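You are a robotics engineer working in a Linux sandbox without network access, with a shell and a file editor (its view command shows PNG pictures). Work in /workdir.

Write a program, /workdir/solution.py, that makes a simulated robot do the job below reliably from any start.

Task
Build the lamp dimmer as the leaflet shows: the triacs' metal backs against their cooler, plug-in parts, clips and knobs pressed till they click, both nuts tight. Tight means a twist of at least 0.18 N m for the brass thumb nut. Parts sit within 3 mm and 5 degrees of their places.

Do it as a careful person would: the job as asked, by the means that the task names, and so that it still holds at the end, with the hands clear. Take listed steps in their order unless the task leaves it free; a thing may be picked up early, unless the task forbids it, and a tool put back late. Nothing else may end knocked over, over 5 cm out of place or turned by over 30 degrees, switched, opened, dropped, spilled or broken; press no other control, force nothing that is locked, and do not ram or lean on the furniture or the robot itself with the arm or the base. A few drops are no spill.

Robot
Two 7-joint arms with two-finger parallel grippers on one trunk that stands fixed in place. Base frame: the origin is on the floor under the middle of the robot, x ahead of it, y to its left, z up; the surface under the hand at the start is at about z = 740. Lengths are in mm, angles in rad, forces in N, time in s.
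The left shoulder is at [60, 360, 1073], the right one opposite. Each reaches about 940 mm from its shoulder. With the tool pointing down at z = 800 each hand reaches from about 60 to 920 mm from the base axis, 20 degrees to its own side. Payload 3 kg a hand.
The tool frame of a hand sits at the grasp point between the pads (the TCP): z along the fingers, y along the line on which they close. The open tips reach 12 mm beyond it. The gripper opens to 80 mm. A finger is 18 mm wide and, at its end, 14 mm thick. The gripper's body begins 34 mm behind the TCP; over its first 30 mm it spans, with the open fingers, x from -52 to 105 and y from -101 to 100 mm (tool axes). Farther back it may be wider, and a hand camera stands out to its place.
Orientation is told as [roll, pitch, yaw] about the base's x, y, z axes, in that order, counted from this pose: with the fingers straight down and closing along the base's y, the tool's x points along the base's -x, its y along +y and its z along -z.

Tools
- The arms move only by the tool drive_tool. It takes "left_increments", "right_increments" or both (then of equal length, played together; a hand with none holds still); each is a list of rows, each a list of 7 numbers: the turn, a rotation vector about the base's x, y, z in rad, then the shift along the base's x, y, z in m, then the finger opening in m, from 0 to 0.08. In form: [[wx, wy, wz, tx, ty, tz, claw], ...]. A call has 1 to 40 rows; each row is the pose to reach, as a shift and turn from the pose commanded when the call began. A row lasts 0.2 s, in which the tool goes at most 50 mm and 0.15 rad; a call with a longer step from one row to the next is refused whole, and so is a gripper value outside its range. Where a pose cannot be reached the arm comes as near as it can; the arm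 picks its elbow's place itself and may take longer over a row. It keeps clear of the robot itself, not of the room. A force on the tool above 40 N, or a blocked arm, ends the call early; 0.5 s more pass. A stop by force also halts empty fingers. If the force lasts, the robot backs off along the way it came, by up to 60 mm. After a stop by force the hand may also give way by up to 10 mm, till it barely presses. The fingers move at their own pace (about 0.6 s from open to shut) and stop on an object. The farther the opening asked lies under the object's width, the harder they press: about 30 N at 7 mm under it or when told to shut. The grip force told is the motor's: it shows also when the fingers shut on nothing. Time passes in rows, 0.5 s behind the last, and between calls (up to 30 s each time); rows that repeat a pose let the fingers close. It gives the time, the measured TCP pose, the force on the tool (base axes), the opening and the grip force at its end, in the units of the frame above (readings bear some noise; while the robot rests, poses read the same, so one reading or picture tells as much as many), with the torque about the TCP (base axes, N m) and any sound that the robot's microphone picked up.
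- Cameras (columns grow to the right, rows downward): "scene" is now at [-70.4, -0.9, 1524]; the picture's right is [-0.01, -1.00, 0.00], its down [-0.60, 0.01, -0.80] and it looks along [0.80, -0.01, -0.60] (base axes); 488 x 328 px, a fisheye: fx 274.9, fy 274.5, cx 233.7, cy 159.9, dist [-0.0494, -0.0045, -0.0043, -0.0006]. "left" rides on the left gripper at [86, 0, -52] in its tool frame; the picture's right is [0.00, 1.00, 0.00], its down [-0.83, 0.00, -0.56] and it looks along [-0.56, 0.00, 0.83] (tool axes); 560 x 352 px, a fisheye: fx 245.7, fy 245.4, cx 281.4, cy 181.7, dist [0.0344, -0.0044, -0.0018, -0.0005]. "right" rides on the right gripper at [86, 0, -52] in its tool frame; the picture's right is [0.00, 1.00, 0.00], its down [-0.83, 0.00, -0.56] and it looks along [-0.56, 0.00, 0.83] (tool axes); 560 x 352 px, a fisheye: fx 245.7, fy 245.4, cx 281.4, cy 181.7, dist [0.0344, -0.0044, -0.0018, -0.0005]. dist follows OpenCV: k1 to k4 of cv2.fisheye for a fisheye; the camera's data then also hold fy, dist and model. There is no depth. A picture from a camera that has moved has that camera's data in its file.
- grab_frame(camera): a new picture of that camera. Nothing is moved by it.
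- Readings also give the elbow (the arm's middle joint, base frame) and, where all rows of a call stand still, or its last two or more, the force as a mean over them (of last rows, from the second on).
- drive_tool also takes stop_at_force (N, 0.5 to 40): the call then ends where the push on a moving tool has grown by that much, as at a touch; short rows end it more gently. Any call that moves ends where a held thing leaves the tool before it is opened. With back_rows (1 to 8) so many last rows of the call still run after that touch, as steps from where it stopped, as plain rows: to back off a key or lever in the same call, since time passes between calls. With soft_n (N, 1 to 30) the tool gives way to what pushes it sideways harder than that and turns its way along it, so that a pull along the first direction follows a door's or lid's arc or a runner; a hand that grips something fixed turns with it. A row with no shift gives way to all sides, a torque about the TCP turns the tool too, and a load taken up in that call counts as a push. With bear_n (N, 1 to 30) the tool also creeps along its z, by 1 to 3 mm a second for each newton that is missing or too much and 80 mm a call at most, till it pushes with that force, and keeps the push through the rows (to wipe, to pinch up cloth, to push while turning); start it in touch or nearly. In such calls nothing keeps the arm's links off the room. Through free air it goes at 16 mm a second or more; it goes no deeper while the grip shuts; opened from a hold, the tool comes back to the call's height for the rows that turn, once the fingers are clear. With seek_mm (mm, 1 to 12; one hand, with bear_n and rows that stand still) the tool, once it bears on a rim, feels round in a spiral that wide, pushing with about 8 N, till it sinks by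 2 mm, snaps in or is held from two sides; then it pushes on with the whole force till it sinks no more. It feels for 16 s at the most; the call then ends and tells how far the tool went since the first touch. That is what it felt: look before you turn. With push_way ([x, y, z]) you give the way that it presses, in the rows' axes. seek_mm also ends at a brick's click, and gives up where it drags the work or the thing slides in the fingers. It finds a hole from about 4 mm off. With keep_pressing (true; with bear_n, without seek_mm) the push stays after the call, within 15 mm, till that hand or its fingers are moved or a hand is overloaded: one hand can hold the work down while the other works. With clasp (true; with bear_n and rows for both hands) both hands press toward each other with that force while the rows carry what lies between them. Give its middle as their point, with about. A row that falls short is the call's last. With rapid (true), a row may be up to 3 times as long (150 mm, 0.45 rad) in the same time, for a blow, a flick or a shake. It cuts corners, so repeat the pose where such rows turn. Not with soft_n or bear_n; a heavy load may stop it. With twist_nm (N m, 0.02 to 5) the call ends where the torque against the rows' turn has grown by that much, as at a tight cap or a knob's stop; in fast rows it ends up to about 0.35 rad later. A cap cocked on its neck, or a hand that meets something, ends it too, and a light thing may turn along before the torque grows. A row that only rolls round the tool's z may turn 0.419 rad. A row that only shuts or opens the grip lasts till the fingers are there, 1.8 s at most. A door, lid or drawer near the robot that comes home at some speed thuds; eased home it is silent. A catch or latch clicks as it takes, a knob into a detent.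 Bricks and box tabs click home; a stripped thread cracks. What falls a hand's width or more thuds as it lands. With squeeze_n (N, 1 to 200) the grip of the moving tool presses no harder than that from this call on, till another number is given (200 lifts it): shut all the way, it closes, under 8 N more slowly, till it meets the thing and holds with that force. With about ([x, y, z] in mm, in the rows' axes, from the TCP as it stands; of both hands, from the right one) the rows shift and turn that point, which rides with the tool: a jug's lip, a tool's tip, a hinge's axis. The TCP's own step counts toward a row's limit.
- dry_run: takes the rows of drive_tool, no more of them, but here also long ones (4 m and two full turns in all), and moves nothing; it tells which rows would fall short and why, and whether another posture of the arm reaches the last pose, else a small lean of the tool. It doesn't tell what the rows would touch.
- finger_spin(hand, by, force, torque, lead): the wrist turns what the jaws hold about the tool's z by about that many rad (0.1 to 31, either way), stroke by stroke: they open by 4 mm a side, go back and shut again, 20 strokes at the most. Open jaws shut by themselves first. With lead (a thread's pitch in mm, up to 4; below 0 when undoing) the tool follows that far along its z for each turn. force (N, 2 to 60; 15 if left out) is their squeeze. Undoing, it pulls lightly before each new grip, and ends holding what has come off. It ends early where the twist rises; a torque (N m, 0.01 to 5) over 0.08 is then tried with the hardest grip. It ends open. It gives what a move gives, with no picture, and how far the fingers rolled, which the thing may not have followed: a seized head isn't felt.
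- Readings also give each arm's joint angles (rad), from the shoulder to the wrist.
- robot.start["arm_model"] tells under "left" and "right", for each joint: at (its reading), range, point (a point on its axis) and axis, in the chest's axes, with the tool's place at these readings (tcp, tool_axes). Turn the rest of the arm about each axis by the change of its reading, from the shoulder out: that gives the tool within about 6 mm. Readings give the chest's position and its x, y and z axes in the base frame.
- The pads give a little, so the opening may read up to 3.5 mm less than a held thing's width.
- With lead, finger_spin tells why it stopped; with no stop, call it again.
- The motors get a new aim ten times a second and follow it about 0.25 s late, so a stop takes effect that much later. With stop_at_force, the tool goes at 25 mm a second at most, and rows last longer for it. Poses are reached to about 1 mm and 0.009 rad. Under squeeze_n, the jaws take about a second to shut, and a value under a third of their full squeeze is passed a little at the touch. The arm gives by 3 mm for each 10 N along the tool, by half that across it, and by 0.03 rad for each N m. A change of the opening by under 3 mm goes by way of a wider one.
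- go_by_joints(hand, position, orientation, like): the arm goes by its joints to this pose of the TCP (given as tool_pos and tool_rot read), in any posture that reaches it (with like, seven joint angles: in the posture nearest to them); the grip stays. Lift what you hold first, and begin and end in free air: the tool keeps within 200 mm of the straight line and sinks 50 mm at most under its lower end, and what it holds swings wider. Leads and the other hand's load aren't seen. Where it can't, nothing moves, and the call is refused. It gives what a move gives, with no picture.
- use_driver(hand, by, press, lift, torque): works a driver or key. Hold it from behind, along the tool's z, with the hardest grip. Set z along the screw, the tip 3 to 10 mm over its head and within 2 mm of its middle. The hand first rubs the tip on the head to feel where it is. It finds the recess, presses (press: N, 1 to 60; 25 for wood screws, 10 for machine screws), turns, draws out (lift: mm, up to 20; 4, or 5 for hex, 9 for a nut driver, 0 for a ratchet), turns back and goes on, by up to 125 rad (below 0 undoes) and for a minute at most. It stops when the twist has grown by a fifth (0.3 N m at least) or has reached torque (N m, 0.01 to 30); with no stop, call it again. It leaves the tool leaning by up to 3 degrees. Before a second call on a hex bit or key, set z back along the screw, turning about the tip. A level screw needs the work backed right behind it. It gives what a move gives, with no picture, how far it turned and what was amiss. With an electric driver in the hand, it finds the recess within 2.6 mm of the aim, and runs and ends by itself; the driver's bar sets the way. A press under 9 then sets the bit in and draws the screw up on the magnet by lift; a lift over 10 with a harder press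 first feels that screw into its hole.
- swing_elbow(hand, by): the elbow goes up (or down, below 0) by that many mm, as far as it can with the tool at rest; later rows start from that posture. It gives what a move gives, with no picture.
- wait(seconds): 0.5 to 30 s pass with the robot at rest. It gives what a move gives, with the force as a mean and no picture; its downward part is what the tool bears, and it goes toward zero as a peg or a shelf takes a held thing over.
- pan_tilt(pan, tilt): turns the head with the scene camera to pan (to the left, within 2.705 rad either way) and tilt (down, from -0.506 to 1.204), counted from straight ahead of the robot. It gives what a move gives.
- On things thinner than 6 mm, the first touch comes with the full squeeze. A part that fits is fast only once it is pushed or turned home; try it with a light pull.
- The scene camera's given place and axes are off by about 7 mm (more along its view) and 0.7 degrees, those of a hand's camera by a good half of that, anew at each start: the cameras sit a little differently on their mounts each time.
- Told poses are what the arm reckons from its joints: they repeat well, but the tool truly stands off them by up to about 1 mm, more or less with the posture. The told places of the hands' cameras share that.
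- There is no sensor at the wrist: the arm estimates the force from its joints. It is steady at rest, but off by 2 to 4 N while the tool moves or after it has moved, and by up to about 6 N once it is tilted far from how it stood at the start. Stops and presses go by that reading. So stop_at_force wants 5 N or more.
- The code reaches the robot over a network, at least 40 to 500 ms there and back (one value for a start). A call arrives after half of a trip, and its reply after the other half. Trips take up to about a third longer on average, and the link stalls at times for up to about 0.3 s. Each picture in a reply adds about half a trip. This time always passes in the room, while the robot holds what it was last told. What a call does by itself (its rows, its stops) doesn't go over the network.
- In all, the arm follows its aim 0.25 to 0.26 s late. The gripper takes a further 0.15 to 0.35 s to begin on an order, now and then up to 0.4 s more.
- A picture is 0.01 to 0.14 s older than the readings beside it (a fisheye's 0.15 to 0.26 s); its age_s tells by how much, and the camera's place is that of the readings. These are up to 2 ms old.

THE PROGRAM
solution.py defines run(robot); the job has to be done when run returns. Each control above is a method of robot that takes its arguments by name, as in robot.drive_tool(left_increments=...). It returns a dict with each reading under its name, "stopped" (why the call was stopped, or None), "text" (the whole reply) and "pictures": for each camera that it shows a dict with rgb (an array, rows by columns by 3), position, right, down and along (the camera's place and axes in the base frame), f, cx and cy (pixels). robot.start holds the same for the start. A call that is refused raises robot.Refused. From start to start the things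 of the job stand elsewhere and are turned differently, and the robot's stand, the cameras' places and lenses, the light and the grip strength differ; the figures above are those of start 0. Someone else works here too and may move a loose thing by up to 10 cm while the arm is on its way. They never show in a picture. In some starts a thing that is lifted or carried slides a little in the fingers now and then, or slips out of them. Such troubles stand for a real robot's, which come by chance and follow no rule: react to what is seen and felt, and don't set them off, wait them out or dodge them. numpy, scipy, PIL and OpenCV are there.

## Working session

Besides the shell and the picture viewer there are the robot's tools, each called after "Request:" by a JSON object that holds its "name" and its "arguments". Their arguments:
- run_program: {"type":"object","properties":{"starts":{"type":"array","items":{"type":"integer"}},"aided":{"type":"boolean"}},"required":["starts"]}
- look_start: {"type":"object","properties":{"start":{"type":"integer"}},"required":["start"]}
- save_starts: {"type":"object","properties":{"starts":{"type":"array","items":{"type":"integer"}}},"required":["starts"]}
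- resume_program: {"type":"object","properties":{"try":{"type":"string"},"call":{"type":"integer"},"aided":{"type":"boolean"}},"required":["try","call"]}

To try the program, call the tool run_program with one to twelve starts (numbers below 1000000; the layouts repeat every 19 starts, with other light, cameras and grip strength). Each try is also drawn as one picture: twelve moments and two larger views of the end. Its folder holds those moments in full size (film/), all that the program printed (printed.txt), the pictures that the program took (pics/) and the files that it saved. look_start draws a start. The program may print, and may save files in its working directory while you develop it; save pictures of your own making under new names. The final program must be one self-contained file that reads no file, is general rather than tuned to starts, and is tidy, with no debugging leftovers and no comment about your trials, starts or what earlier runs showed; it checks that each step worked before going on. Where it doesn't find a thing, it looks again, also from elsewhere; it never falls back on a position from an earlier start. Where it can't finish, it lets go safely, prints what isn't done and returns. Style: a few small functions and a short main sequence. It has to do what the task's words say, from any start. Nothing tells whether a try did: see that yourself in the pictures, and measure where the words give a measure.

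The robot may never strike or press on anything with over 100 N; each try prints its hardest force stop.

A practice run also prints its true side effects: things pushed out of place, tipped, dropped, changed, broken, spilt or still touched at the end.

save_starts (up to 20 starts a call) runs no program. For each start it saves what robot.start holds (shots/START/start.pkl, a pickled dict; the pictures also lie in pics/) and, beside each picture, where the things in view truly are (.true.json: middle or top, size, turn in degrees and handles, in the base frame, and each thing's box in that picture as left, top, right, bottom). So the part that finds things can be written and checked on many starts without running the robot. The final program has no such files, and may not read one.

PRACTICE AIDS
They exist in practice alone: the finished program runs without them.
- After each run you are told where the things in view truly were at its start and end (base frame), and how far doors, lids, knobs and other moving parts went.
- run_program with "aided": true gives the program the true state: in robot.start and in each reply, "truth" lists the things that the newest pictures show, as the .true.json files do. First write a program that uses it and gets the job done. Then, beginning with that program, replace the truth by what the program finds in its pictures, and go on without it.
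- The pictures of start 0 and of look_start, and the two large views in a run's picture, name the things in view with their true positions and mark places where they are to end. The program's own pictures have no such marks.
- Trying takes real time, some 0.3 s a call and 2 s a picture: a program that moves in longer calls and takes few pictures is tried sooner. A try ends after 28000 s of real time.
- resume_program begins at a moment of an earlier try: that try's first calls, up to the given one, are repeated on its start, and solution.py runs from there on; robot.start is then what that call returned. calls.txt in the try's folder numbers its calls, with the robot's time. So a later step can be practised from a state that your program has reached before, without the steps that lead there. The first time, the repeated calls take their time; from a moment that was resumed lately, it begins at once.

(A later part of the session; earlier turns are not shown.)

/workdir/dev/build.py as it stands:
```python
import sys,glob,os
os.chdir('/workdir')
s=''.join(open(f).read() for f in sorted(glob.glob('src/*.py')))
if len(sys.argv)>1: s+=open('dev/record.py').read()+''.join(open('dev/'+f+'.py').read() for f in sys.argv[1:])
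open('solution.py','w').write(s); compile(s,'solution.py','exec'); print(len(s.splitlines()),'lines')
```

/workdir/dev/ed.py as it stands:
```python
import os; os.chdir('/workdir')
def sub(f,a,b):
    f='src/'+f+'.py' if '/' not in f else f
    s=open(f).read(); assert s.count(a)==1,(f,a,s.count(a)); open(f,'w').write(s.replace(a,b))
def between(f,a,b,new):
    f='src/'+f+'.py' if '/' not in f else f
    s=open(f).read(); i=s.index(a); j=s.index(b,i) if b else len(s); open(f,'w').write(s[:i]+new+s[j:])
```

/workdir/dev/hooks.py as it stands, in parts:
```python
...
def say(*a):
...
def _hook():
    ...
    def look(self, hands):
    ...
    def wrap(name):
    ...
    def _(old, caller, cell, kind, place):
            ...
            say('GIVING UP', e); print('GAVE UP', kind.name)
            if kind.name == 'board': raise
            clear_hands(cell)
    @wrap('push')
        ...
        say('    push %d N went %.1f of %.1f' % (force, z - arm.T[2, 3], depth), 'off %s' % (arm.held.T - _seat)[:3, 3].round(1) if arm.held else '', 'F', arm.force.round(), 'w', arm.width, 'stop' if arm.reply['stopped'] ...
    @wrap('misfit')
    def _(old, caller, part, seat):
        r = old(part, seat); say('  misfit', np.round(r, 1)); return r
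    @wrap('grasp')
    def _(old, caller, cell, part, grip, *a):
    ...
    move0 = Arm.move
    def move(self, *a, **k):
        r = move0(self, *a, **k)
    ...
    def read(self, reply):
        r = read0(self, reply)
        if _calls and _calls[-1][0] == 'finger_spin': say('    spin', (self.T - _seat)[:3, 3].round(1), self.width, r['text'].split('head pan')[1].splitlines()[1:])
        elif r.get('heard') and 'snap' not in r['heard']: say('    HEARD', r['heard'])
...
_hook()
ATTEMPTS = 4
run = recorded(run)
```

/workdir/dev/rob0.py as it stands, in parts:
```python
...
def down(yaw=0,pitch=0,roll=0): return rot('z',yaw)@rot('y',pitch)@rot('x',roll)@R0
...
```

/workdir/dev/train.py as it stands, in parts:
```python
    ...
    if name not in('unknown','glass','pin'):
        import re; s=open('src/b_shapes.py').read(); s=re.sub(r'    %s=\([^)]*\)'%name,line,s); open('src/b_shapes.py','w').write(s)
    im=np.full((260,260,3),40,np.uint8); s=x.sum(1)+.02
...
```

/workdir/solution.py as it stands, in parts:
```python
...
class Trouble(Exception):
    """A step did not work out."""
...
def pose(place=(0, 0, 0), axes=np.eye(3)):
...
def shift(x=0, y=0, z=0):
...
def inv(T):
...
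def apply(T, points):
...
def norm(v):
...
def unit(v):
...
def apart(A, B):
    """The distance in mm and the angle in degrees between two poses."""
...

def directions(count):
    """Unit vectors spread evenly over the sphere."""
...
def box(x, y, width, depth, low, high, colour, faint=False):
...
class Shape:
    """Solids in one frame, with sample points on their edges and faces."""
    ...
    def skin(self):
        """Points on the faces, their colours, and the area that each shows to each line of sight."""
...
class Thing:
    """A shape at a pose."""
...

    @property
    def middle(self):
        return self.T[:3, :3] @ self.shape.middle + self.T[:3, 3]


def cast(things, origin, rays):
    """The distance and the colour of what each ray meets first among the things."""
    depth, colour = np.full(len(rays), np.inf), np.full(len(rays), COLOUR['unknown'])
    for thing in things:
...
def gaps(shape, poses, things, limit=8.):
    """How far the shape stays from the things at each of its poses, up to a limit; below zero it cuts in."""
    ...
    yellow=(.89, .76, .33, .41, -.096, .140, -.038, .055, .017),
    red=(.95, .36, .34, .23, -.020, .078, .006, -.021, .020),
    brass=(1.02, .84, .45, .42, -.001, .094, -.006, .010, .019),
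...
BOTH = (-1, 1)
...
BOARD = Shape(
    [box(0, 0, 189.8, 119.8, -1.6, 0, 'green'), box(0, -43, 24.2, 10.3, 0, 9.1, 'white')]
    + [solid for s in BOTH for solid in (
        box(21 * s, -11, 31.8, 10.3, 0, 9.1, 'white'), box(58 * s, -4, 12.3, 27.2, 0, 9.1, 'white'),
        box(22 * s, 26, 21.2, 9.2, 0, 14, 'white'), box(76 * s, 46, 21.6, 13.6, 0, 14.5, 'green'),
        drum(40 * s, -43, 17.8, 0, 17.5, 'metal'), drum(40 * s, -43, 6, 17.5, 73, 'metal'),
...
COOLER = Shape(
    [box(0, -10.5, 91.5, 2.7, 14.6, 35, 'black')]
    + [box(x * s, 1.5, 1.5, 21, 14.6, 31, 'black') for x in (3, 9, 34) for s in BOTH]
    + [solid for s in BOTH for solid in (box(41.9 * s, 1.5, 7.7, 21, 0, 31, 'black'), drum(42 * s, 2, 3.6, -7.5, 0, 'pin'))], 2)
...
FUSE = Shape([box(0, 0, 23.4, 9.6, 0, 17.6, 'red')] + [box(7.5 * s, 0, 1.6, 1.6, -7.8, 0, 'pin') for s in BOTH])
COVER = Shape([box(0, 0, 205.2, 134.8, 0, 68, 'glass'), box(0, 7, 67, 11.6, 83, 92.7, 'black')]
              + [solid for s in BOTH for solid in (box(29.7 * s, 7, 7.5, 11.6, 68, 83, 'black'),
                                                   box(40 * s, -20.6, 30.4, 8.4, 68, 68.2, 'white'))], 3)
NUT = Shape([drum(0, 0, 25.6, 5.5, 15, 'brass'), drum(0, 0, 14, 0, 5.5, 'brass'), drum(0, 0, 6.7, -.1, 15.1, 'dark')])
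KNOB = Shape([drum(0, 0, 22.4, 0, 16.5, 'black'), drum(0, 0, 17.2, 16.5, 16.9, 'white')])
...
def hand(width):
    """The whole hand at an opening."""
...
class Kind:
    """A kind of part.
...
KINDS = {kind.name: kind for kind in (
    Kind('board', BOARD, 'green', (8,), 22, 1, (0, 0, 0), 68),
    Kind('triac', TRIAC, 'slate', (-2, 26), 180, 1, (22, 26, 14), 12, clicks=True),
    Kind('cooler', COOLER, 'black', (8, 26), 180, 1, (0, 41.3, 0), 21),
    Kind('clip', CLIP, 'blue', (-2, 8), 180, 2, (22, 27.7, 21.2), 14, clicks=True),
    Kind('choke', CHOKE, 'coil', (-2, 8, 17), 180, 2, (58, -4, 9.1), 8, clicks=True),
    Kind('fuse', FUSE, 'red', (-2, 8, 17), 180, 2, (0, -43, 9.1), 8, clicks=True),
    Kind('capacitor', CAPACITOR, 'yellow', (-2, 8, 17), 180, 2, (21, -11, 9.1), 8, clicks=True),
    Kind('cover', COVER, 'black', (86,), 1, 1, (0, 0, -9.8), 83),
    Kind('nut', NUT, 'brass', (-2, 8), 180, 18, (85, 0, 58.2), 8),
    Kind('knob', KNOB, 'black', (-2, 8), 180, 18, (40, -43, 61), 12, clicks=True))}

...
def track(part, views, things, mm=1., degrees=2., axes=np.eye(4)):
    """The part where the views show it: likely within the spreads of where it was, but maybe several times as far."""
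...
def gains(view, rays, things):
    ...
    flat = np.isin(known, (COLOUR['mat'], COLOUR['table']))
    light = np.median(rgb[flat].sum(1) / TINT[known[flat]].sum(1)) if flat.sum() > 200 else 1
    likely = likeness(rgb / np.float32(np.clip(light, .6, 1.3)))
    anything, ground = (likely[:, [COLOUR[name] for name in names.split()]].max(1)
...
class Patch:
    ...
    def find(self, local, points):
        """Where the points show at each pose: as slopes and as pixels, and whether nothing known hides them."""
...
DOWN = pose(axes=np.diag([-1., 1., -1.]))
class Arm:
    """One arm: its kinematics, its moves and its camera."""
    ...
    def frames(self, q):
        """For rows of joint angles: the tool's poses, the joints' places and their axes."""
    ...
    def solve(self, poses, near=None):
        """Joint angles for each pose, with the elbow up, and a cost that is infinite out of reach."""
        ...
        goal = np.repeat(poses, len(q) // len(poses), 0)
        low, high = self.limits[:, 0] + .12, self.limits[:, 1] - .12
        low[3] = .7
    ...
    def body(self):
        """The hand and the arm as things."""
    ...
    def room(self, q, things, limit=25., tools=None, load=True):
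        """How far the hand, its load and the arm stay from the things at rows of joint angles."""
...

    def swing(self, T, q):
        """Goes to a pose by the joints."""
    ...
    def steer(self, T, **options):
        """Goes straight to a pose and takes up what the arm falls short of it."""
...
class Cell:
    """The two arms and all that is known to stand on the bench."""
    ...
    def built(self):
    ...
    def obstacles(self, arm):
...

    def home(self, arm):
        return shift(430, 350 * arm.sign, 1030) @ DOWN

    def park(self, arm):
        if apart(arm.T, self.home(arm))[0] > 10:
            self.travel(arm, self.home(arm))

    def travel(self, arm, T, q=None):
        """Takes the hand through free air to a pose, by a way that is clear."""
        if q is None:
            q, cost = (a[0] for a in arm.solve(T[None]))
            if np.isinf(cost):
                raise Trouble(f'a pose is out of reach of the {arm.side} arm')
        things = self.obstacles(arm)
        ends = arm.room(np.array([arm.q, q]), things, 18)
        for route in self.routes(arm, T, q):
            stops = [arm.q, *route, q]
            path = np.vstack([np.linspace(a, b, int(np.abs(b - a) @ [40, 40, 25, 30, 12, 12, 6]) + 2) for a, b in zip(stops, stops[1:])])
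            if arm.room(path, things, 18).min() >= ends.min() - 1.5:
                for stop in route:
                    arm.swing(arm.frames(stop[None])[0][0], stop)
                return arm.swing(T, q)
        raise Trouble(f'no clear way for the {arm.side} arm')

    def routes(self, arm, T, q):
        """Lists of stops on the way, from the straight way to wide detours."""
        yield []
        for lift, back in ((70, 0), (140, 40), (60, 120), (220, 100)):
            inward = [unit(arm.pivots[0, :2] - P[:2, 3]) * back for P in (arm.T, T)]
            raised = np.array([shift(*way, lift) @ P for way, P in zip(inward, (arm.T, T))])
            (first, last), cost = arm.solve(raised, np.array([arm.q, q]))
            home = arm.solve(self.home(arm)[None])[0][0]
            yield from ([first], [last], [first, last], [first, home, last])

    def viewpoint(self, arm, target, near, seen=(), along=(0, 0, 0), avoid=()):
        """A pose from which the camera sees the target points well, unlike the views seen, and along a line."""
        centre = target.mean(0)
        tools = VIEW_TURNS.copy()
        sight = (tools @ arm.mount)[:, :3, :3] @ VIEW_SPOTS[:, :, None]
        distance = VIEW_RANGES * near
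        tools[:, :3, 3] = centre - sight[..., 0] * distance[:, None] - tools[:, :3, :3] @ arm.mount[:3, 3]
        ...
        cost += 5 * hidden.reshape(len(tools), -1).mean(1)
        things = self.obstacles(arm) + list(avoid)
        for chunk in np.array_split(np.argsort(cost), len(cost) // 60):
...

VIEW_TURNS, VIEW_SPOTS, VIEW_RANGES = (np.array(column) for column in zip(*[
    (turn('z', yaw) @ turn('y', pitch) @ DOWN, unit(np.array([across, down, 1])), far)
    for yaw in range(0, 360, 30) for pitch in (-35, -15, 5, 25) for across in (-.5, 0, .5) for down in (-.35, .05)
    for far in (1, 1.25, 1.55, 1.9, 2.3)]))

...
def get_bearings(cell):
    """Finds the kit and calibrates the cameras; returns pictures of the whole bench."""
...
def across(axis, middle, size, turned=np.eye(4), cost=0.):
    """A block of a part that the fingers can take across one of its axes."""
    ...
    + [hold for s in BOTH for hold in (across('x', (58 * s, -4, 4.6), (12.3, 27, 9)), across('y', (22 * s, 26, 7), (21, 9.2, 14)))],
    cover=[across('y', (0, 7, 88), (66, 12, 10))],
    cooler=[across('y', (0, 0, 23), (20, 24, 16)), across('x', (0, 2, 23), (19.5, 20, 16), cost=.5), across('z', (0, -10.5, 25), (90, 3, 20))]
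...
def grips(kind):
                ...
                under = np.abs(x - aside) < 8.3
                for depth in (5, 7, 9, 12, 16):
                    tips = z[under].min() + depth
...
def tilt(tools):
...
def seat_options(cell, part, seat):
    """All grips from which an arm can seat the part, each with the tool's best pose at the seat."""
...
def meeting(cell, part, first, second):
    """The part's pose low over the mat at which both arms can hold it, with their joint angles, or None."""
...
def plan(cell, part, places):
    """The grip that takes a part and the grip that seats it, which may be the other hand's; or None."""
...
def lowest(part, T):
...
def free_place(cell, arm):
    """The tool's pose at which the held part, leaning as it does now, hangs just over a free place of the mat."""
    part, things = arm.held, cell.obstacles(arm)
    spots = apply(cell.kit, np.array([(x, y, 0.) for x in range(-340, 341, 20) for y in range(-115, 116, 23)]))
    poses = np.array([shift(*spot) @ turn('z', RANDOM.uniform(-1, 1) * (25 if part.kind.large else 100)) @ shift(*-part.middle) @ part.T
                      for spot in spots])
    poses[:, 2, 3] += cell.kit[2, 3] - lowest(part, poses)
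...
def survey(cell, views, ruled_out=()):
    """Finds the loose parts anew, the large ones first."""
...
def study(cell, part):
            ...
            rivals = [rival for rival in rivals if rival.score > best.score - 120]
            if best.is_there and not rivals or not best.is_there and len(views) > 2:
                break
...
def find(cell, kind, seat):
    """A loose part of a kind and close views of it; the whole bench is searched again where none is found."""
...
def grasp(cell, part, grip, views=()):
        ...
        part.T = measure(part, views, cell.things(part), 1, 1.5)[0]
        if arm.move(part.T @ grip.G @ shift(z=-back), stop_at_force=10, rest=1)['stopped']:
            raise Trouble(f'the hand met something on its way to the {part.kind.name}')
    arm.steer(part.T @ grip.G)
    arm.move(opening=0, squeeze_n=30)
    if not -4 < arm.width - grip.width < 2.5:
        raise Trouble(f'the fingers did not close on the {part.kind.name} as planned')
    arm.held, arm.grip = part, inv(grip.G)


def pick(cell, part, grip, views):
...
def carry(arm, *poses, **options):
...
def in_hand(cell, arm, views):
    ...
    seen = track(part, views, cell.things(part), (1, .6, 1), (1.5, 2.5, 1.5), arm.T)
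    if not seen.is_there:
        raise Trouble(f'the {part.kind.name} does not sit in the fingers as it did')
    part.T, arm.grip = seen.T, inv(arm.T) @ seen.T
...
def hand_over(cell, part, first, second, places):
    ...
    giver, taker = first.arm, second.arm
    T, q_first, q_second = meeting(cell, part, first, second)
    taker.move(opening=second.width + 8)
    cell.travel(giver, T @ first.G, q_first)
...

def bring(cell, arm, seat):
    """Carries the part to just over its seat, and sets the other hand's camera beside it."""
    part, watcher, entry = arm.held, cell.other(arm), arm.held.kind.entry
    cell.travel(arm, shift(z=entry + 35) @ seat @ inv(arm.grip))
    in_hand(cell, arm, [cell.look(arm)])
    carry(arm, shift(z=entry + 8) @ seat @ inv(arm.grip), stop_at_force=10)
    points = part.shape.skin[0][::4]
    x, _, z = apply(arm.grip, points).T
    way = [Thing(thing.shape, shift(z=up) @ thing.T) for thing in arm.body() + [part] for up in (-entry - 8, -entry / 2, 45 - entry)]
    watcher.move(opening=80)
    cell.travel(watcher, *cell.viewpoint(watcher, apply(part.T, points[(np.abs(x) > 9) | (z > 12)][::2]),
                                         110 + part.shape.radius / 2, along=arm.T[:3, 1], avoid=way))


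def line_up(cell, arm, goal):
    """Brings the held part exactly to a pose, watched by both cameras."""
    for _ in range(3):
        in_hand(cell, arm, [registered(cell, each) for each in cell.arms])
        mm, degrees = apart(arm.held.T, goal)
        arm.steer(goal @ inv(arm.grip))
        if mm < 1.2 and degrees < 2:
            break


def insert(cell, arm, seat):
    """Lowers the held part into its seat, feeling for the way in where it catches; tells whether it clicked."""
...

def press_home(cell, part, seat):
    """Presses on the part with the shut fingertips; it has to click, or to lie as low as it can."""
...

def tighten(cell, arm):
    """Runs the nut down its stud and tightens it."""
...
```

```bash
cd /workdir; export OMP_NUM_THREADS=1 OPENBLAS_NUM_THREADS=1; cp -r src /tmp/src_013; cp solution.py /tmp/sol_013.py; cat > /tmp/e.py <<'E'
exec(open('/workdir/dev/ed.py').read())
# shapes and tints
sub('b_shapes',"red=(.95, .36, .34, .23, -.020, .078, .006, -.021, .020)","red=(.85, .33, .30, .38, -.045, .100, .011, -.033, .018)")
between('b_shapes',"COVER = Shape(","NUT = Shape","""COVER = Shape([box(0, 0, 205, 135, 0, 67.8, 'glass'), box(0, 5, 67, 11.7, 83, 92.7, 'black')]
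              + [solid for s in BOTH for solid in (box(30 * s, 5, 7, 11.7, 68, 83, 'black'),
                                                   box(40 * s, -22, 30, 8.2, 67.7, 67.9, 'white'))], 3)
""")
sub('g_grips',"across('y', (0, 7, 88)","across('y', (0, 5, 88)")
sub('d_search',"if flat.sum() > 200 else 1\n","if flat.sum() > 200 else .75\n")
# seats
sub('d_kinds',"(22, 27.7, 21.2), 14","(22, 27.7, 22.4), 13")
sub('d_kinds',"(58, -4, 9.1)","(58, -4, 9.9)"); sub('d_kinds',"(0, -43, 9.1)","(0, -43, 9.4)"); sub('d_kinds',"(21, -11, 9.1)","(21, -11, 9.8)")
sub('d_kinds',"(85, 0, 58.2), 8","(85, 0, 57.4), 9"); sub('d_kinds',"(40, -43, 61), 12","(40, -43, 60.2), 13")
sub('d_kinds',"Kind('board', BOARD, 'green', (8,), 22,","Kind('board', BOARD, 'green', (8,), 50,")
sub('d_kinds',"'black', (86,), 1, 1,","'black', (86,), 30, 1,")
sub('d_kinds',"""    @property
    def is_there(self):
        return self.edge_fit > .25 and self.colour_fit > .5 and self.edge_fit + self.colour_fit / 8 > .52
""","""    @property
    def fit(self):
        return self.edge_fit + self.colour_fit / 8

    @property
    def is_there(self):
        return self.edge_fit > .22 and self.colour_fit > .4 and self.fit > .5
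""")
sub('g_grips',"for depth in (5, 7, 9, 12, 16):","for depth in (3.4, 5, 7, 9, 12, 16):")
# arms
sub('e_arm',"self.limits[:, 0] + .12, self.limits[:, 1] - .12","self.limits[:, 0] + .2, self.limits[:, 1] - .2")
between('e_arm',"    def swing(self","    def move(self",'''    def swing(self, q, T=None, splits=3):
        """Goes to a posture by the joints; where that is refused, in shorter stretches and at last by rows."""
        way = np.linspace(self.q, q, 9)
        tools = self.frames(way)[0]
        T = tools[-1] if T is None else T
        with warnings.catch_warnings():
            warnings.simplefilter('ignore')
            angles = Rotation.from_matrix((T @ DOWN)[:3, :3]).as_euler('xyz')
        try:
            self.read(self.robot.go_by_joints(hand=self.side, position=T[:3, 3].tolist(),
                                              orientation=angles.tolist(), like=q.tolist()))
            self.aim = T
        except self.robot.Refused:
            if splits and np.abs(q - self.q).max() > .9:
                self.swing(way[4], None, splits - 1)
                return self.swing(q, T, splits - 1)
            self.move(*tools[1:-1], T, pace=30, rest=1)
        if self.reply['stopped'] or apart(self.T, T)[0] > 10:
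            self.aim = self.T
            raise Trouble(f'the {self.side} arm did not get there: {self.reply["stopped"] or "it fell short"}')

''')
between('f_cell',"    def home(self","    def viewpoint(",'''    def home(self, arm):
        return shift(430, 350 * arm.sign, 1030) @ DOWN

    def is_parked(self, arm):
        return norm((arm.T - self.home(arm))[:2, 3]) < 10 and arm.T[2, 3] > 1020

    def park(self, arm):
        if not self.is_parked(arm):
            self.travel(arm, self.home(arm))

    def travel(self, arm, T, q=None):
        """Takes the hand through free air to a pose, by a way that is clear; a parked arm makes way for it."""
        if q is None:
            q, cost = (a[0] for a in arm.solve(T[None]))
            if np.isinf(cost):
                raise Trouble(f'a pose is out of reach of the {arm.side} arm')
        other = self.other(arm)
        if self.is_parked(other) and other.T[2, 3] < 1200 and arm.room(np.linspace(arm.q, q, 9), other.body(), 50).min() < 50:
            self.travel(other, shift(z=370) @ self.home(other))
        things = self.obstacles(arm)
        first, last = arm.room(np.array([arm.q, q]), things, 18)
        for route in self.routes(arm, T, q) if last > -1 else []:
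            stops = [arm.q, *route, q]
            path = np.vstack([np.linspace(a, b, int(np.abs(b - a) @ [40, 40, 25, 30, 12, 12, 6]) + 2) for a, b in zip(stops, stops[1:])])
            places = arm.frames(path)[0][:, :3, 3]
            needed = np.minimum(first + np.clip(norm(places - places[0]) - 15, 0, None) / 12,
                                last + np.clip(norm(places - places[-1]) - 15, 0, None) / 12)
            if (arm.room(path, things, 18) >= np.minimum(needed, 18) - 1.5).all():
                for stop in route:
                    arm.swing(stop)
                return arm.swing(q, T)
        raise Trouble(f'no clear way for the {arm.side} arm')

    def routes(self, arm, T, q):
        """Lists of stops on the way, from the straight way to wide detours."""
        yield []
        home = arm.solve(self.home(arm)[None])[0][0]
        for lift, back, away in ((70, 0, 0), (0, 0, 70), (140, 40, 0), (60, 120, 0), (80, 0, 120), (220, 100, 0)):
            raised = [shift(*unit(arm.pivots[0, :2] - P[:2, 3]) * back, lift) @ P @ shift(z=-away) for P in (arm.T, T)]
            first, last = arm.solve(np.array(raised), np.array([arm.q, q]))[0]
            yield from ([first], [last], [first, last], [first, home, last])

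''')
between('f_cell',"        things = self.obstacles(arm) + list(avoid)","VIEW_TURNS, VIEW_SPOTS, VIEW_RANGES = ",'''        things, best = self.obstacles(arm) + list(avoid), (np.inf,)
        for chunk in np.array_split(np.argsort(cost), len(cost) // 60):
            chunk = chunk[gaps(hand(round(arm.width)), tools[chunk], things, 20) >= 20] if cost[chunk[0]] + 1.5 < best[0] else []
            if len(chunk):
                q, strain = arm.solve(tools[chunk])
                strain += (45 - arm.room(q, self.other(arm).body(), 45)) / 12
                total = np.where(arm.room(q, things, 20) >= 18, cost[chunk] + strain, np.inf)
                if total.min() < best[0]:
                    best = total.min(), tools[chunk[total.argmin()]], q[total.argmin()]
        if np.isinf(best[0]):
            raise Trouble('no place to look from')
        return best[1:]


''')
sub('f_cell',"for far in (1, 1.25, 1.55, 1.9, 2.3)","for far in (1, 1.25, 1.55, 1.9, 2.3, 2.8)")
sub('g_grips',"""    \"\"\"The tool's pose at which the held part, leaning as it does now, hangs just over a free place of the mat.\"\"\"
    part, things = arm.held, cell.obstacles(arm)
""","""    \"\"\"The tool's pose at which the held part hangs just over a free place of the mat.\"\"\"
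    part, things = arm.held, cell.obstacles(arm)
    lie = upright(part.T) if part.kind.large else part.T if tilt(arm.T) < 35 else DOWN @ arm.grip
    lie = pose(axes=lie[:3, :3]) @ shift(*-part.shape.middle)
""")
sub('g_grips',"""(25 if part.kind.large else 100)) @ shift(*-part.middle) @ part.T
                      for spot in spots])""","""(25 if part.kind.large else 100)) @ lie for spot in spots])""")
sub('a_geom',"def directions(count):",'''def upright(T):
    """The nearest pose whose z axis points straight up or down."""
    axis = np.cross(T[:3, 2], [0, 0, np.sign(T[2, 2])])
    return pose(T[:3, 3], Rotation.from_rotvec(unit(axis) * np.arcsin(min(norm(axis), 1))).as_matrix() @ T[:3, :3])


def directions(count):''')
# steps
sub('h_steps',"if best.is_there and not rivals or not best.is_there and len(views) > 2:","if best.is_there and best.edge_fit > .42 and not rivals or not best.is_there and len(views) > 2:")
sub('h_steps',"""        if arm.move(part.T @ grip.G @ shift(z=-back), stop_at_force=10, rest=1)['stopped']:
            raise Trouble(f'the hand met something on its way to the {part.kind.name}')
    arm.steer(part.T @ grip.G)
    arm.move(opening=0, squeeze_n=30)
    if not -4 < arm.width - grip.width < 2.5:
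        raise Trouble(f'the fingers did not close on the {part.kind.name} as planned')
    arm.held, arm.grip = part, inv(grip.G)
""","""        goal = part.T @ grip.G @ shift(z=-back)
        touched = arm.move(goal, stop_at_force=10, rest=1)['stopped']
        if touched and apart(arm.T, goal)[0] > 2:
            raise Trouble(f'the hand met something on its way to the {part.kind.name}')
    arm.steer(arm.T @ shift(z=-.5) if touched else goal)
    arm.move(opening=0, squeeze_n=30)
    if not -4 < arm.width - grip.width < 2.5:
        raise Trouble(f'the fingers did not close on the {part.kind.name} as planned')
    arm.held, arm.grip = part, inv(arm.T) @ part.T
    arm.grip[1, 3] = inv(grip.G)[1, 3]
""")
sub('h_steps',"""    if not seen.is_there:
        raise Trouble(f'the {part.kind.name} does not sit""","""    if seen.fit < .36:
        raise Trouble(f'the {part.kind.name} does not sit""")
between('h_steps',"def bring(","def line_up(",'''def bring(cell, arm, seat):
    """Carries the part to just over its seat; returns the arms whose cameras can watch it there."""
    part, watcher, entry = arm.held, cell.other(arm), arm.held.kind.entry
    cell.travel(arm, shift(z=entry + 35) @ seat @ inv(arm.grip))
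    in_hand(cell, arm, [cell.look(arm)])
    if gaps(hand(round(arm.width)), (seat @ inv(arm.grip))[None], cell.things(part))[0] < -1.5:
        raise Trouble(f'the {part.kind.name} has slid too far in the fingers')
    carry(arm, shift(z=entry + 8) @ seat @ inv(arm.grip), stop_at_force=10)
    points = part.shape.skin[0][::4]
    x, _, z = apply(arm.grip, points).T
    way = [Thing(thing.shape, shift(z=up) @ thing.T) for thing in arm.body() + [part] for up in (-entry - 8, -entry / 2, 45 - entry)]
    watcher.move(opening=80)
    try:
        cell.travel(watcher, *cell.viewpoint(watcher, apply(part.T, points[(np.abs(x) > 9) | (z > 12)][::2]),
                                             110 + part.shape.radius / 2, along=arm.T[:3, 1], avoid=way))
        return cell.arms
    except Trouble:
        cell.park(watcher)
        return [arm]


''')
sub('h_steps',"def line_up(cell, arm, goal):\n    \"\"\"Brings the held part exactly to a pose, watched by both cameras.\"\"\"","def line_up(cell, arm, eyes, goal):\n    \"\"\"Brings the held part exactly to a pose, watched by the cameras of some arms.\"\"\"")
sub('h_steps',"in_hand(cell, arm, [registered(cell, each) for each in cell.arms])","in_hand(cell, arm, [registered(cell, each) for each in eyes])")
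between('h_steps',"def insert(","def press_home(",'''def insert(cell, arm, eyes, seat):
    """Lowers the held part into its seat, feeling for the way in where it catches; tells whether it clicked."""
    part, kind = arm.held, arm.held.kind
    enough = kind.entry - 1.5 if part.shape is NUT else 2.5

    def left():
        return part.T[2, 3] - seat[2, 3]

    for _ in range(3):
        line_up(cell, arm, eyes, shift(z=kind.entry + 5) @ seat)
        clicked = push(arm, left() + 2, 7)
        if kind.clicks and not clicked:
            clicked = push(arm, left() + 4, 15)
        if not clicked and left() > enough:
            clicked = 'snap' in arm.move(bear_n=12, seek_mm=3, push_way=[0, 0, -1], rest=4).get('heard', '')
            clicked = clicked or push(arm, left() + 2, 7)
        if kind.clicks and not clicked and left() < kind.entry - 2:
            return push(arm, left() + 8, 28)
        if clicked or left() < enough:
            return clicked
        carry(arm, shift(z=kind.entry + 5 - left()) @ arm.aim, pace=8)
    raise Trouble(f'the {kind.name} does not go in')


def height_in_seat(part, seat):
    """How far a part that has found its seat still stands over it; infinite if it lies beside it or askew."""
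    off = part.middle - apply(seat, part.shape.middle[None])[0]
    askew = apart(part.T @ part.kind.same, seat)[1].min() > (15 if part.kind.folds > 2 else 10)
    return np.inf if askew or norm(off[:2]) > 3 or not -4 < off[2] < part.kind.entry + 2 else off[2]


''')
between('h_steps',"def tighten(",None,'''def tighten(cell, arm, seat):
    """Runs the nut down its stud till it stops twice; the tool is set upright over the stud for each run."""
    cell.park(cell.other(arm))
    arm.held, height, stops = None, arm.T[2, 3] - seat[2, 3] if arm.held else 17, 0
    for _ in range(14):
        place = seat[:2, 3] + np.clip((arm.T - seat)[:2, 3], -.7, .7)
        arm.steer(pose([*place, seat[2, 3] + height], upright(arm.T)[:3, :3]), squeeze_n=200)
        reply = arm.read(cell.robot.finger_spin(hand=arm.side, by=3 if stops else 12, force=25, torque=.32, lead=1))
        arm.aim, height = arm.T, 17
        arm.move(opening=38)
        stops = stops + 1 if any(word in (reply['stopped'] or '') + reply['text'] for word in ('twist', 'too hard')) else 0
        if stops == 2:
            return
    raise Trouble('the nut does not get tight')


def put_in(cell, part, views, seat):
    """Takes a part, turns it upright if need be and puts it into its seat; tells whether it is fast there."""
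    places = seat_options(cell, part, seat)
    first, grip = plan(cell, part, places) or (None, None)
    if not first:
        make_room(cell, part, views)
        raise Trouble(f'the {part.kind.name} had no room to be taken')
    pick(cell, part, first, views)
    if grip.arm is not first.arm:
        grip = hand_over(cell, part, first, grip, places)
    arm, eyes = grip.arm, bring(cell, grip.arm, grip.seat)
    fast = insert(cell, arm, eyes, grip.seat)
    if part.shape is NUT:
        tighten(cell, arm, seat)
        part.T, eyes, fast = seat, [arm], True
    release(arm, max(grip.opening, arm.opening))
    seen = track(part, [registered(cell, each) for each in eyes], cell.things(part))
    part.T = seen.T
    if not seen.is_there or np.isinf(height_in_seat(part, seat)):
        raise Trouble(f'the {part.kind.name} did not stay in its seat')
    return fast


def fasten(cell, part, seat):
    """Gets a part home that stands loose in its seat."""
    if part.kind.clicks:
        return press_home(cell, part, seat)
    for grip in seat_options(cell, part, seat)[:1]:
        cell.park(cell.other(grip.arm))
        grip.arm.move(opening=38)
        cell.travel(grip.arm, shift(z=50) @ grip.tool)
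        tighten(cell, grip.arm, seat)
        return release(grip.arm, 38)
    raise Trouble('the nut is out of reach')


def seat_part(cell, part, views, seat):
    """Sees to it that a part is fast in its seat."""
    loose = part.kind.clicks or part.shape is NUT
    fast = height_in_seat(part, seat) > (99 if loose else 2.5) and put_in(cell, part, views, seat)
    low = height_in_seat(part, seat) < 2.8
    if loose and not (fast and low):
        fasten(cell, part, seat)
    elif not low:
        raise Trouble(f'the {part.kind.name} is not all the way down')
    part.T, part.built_in = part.T if part.shape is BOARD else seat, True


# ---------------------------------------------------------------- the job

def clear_hands(cell):
    """Gets both hands empty and out of the way."""
    for arm in sorted(cell.arms, key=lambda arm: arm.held is not None):
        arm.move()
        if arm.held and (arm.width < 2 or arm.squeeze < 5):
            cell.parts.remove(arm.held)
            arm.held = None
        if arm.held and not cell.other(arm).held:
            carry(arm, shift(z=max(cell.kit[2, 3] + 100 - lowest(arm.held, arm.held.T), 0)) @ arm.aim, pace=15)
            put_down(cell, arm)
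        elif arm.held or arm.room(arm.q[None], cell.obstacles(arm))[0] < 20:
            release(arm, arm.width + 6 * (arm.squeeze > 5))
        cell.park(arm)


def build_in(cell, kind, place):
    """Seats one part of a kind at a place of the board, starting again after each mishap."""
    seat = (cell.built[0].T if cell.built else cell.kit @ shift(z=21.6)) @ place
    for attempt in range(ATTEMPTS):
        try:
            if attempt:
                clear_hands(cell)
            return seat_part(cell, *find(cell, kind, seat), seat)
        except (Trouble, cell.robot.Refused) as trouble:
            print(f'Starting again with the {kind.name}: {trouble}')
    raise Trouble(f'a {kind.name} could not be built in')


def leave(cell):
    """Ends with empty hands; what cannot be carried to a free place is set down where it is."""
    try:
        clear_hands(cell)
    except (Trouble, cell.robot.Refused):
        for arm in cell.arms:
            if arm.held:
                arm.move(shift(z=-300) @ arm.aim, stop_at_force=6)
                release(arm, arm.width + 8)


def run(robot):
    cell = Cell(robot)
    try:
        survey(cell, get_bearings(cell))
        for kind in KINDS.values():
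            for place in kind.seats:
                build_in(cell, kind, place)
    except (Trouble, robot.Refused) as trouble:
        missing = [kind.name for kind in KINDS.values() for _ in kind.seats][len(cell.built):]
        print(f'Not done, as {trouble}. Not built in: {", ".join(missing)}.')
    leave(cell)
''')
sub('h_steps',"    T, q_first, q_second = meeting(cell, part, first, second)\n","""    T, q_first, q_second = meeting(cell, part, first, second) or (None,) * 3
    if T is None:
        raise Trouble('the hands cannot meet')
""")
sub('dev/hooks.py',"""    @wrap('misfit')
    def _(old, caller, part, seat):
        r = old(part, seat); say('  misfit', np.round(r, 1)); return r
""","""    @wrap('height_in_seat')
    def _(old, caller, part, seat):
        r = old(part, seat)
        if caller == 'put_in': say('  misfit', (part.T - seat)[:3, 3].round(1), apart(part.T @ part.kind.same, seat)[1].min().round(1), r)
        return r
    @wrap('insert')
    def _(old, caller, cell, arm, eyes, seat):
        if len(eyes) < 2: say('  NO WATCHER')
        r = old(cell, arm, eyes, seat)
        if arm.held.shape is COOLER: push(arm, 9, 26)
        return r
    swing0 = Arm.swing
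    def swing(self, q, T=None, splits=3):
        n = len(_calls)
        try: return swing0(self, q, T, splits)
        finally:
            if splits == 3 and len(_calls) > n + 1: say('    refused', self.side, ' '.join('x' if c[1] is None else c[0][0] for c in _calls[n:]), 'dq %.2f' % np.abs(self.q - q).max())
    Arm.swing = swing
""")
sub('dev/hooks.py',"""say('    spin', (self.T - _seat)[:3, 3].round(1), self.width, r['text'].split('head pan')[1].splitlines()[1:])""",
 """say('    spin', (self.T - _seat)[:3, 3].round(1), 'tilt %.1f' % tilt(self.T), self.width, r[self.side + '_wrist_torque'], r['stopped'], r['text'].split('head pan')[1].splitlines()[1:])""")
sub('dev/hooks.py',"ATTEMPTS = 4","ATTEMPTS = 6")
sub('dev/hooks.py',"""            if kind.name == 'board': raise
            clear_hands(cell)""","""            if kind.name in 'board cover nut knob': raise
            clear_hands(cell)""")
E
python3 /tmp/e.py; python3 dev/build.py hooks; cat dev/evalplan.py | head -50; cat dev/evalspot.py
```

```text
1951 lines
exec(open('/workdir/dev/lib.py').read())
class R: pass
for r in RUNS[int(sys.argv[1]):int(sys.argv[2])]:
    D=collected(r); rob=R(); rob.start=pickle.load(open(r+'/record.pkl','rb'))[0]; cell=Cell(rob); cell.set_kit(D['kit']); cell.ground=Ground(cell.kit)
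    cell.leaflet=[Thing(LEAFLET,find_leaflet(D['survey'],cell.kit))]
    cell.parts=[Part(KINDS[n],T) for n,T in pickle.load(open(r+'/parts.pkl','rb'))]
    print(r,len(cell.parts),D['kit'][:2,3].round())
    for n in KINDS:
        for p,s in zip([p for p in cell.parts if p.kind.name==n],KINDS[n].seats):
            seat=cell.kit@shift(z=21.6)@s; t=time.time()
            if not sys.argv[3:] or n in sys.argv[3:]:
                pl=seat_options(cell,p,seat); t1=time.time()-t; o=plan(cell,p,pl); txt='FAIL %d %d'%(len(pl),len(pick_options(cell,p))) if not o else ''
                if o:
                    a,b=o; txt='%.1f+%.1f %s w%d tilt %.0f %s'%(a.cost,b.cost,a.arm.side[0],a.width,tilt(a.tool),a.G[:3,3].round())+(' -> %s w%d gap %.1f h %.0f'%(b.arm.side[0],b.width,between_hands([o])[0],meeting(cell,p,a,b)[0][2,3]-748) if b.arm is not a.arm else '')+' place tilt %.0f %s'%(tilt(b.tool),b.G[:3,3].round())
                print('  %-9s tilt %3.0f %s %.1f/%.1fs'%(n,tilt_yaw(p.T)[0],txt,t1,time.time()-t),flush=True)
            p.T=seat
exec(open('/workdir/dev/lib.py').read())
L=pickle.load(open('labels.pkl','rb')); ims=[]
for r in RUNS[:int(sys.argv[1]) if sys.argv[1:] else 99]:
    D=collected(r); G=Ground(D['kit']); V=D['survey']; t0=time.time()
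    lf=find_leaflet(V,D['kit']); things=D['fixed']+[Thing(LEAFLET,lf)]; found=[]
    for names in (('board','cover','cooler'),('triac','clip','choke','fuse','capacitor','nut','knob')):
        found+=spot([KINDS[n] for n in names for _ in range(KINDS[n].count)],V,things+found,G)
    o=[]
    for p in found:
        d,t=min(((norm(p.middle-t['centre']),t) for t in D['truth'] if NAMES.get(t['name'])==p.kind.name),key=lambda x:x[0])
        bad=d>4 or abs(tilt_yaw(p.T)[0]-t['tilt'])>12
        o.append('%s %.1f/%.2f%s'%(p.kind.name[:3],p.colour_fit,p.edge_fit,' !!%.0fmm %.0fdeg %s'%(d,tilt_yaw(p.T)[0]-t['tilt'],apply(inv(D['kit']),p.middle[None])[0].round()) if bad else ''))
        if bad:
            for v in best_views(V,p.mark,things,2): ims.append(cv2.resize(draw(v,[p],s=4,crop=float(min(170,p.shape.radius*2*245/norm(v.eye-p.middle)))),(200,200),interpolation=cv2.INTER_AREA))
    print(r[5:],len(found),'%.0fs'%(time.time()-t0),', '.join(o if len(sys.argv)>2 else [x for x in o if '!!' in x]),flush=True)
if ims: save('/tmp/s.png',sheet(ims[:48],8))
```

```bash
cd /workdir && ls && ls dev src runs && wc -l src/*.py solution.py
```

```text
dev
labels.pkl
pics
rep
runs
shots
solution.py
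src
start0
tmp
dev:
ba.py
build.py
collect.py
ed.py
evalclose.py
evalplan.py
evalseat.py
evalspot.py
exp1.py
hooks.py
kin0.py
label.py
lib.py
ovs.py
record.py
replay.py
rob0.py
train.py
util.py
v5.py

runs:
002_start18
003_start18
004_start0
005_start18
006_start18
007_start11
008_start14
009_start2
010_start0
010_start12
010_start16
010_start20
010_start3
010_start32
010_start7
010_start9
011_start3
012_start12
012_start3
013_start0
013_start12
013_start16
013_start3
013_start7
013_start9

src:
a_geom.py
b_shapes.py
c_vision.py
d_kinds.py
d_search.py
e_arm.py
f_cell.py
g_grips.py
h_steps.py
   254 src/a_geom.py
   100 src/b_shapes.py
   131 src/c_vision.py
   188 src/d_kinds.py
   112 src/d_search.py
   147 src/e_arm.py
   236 src/f_cell.py
   247 src/g_grips.py
   380 src/h_steps.py
  1951 solution.py
  3746 total
```

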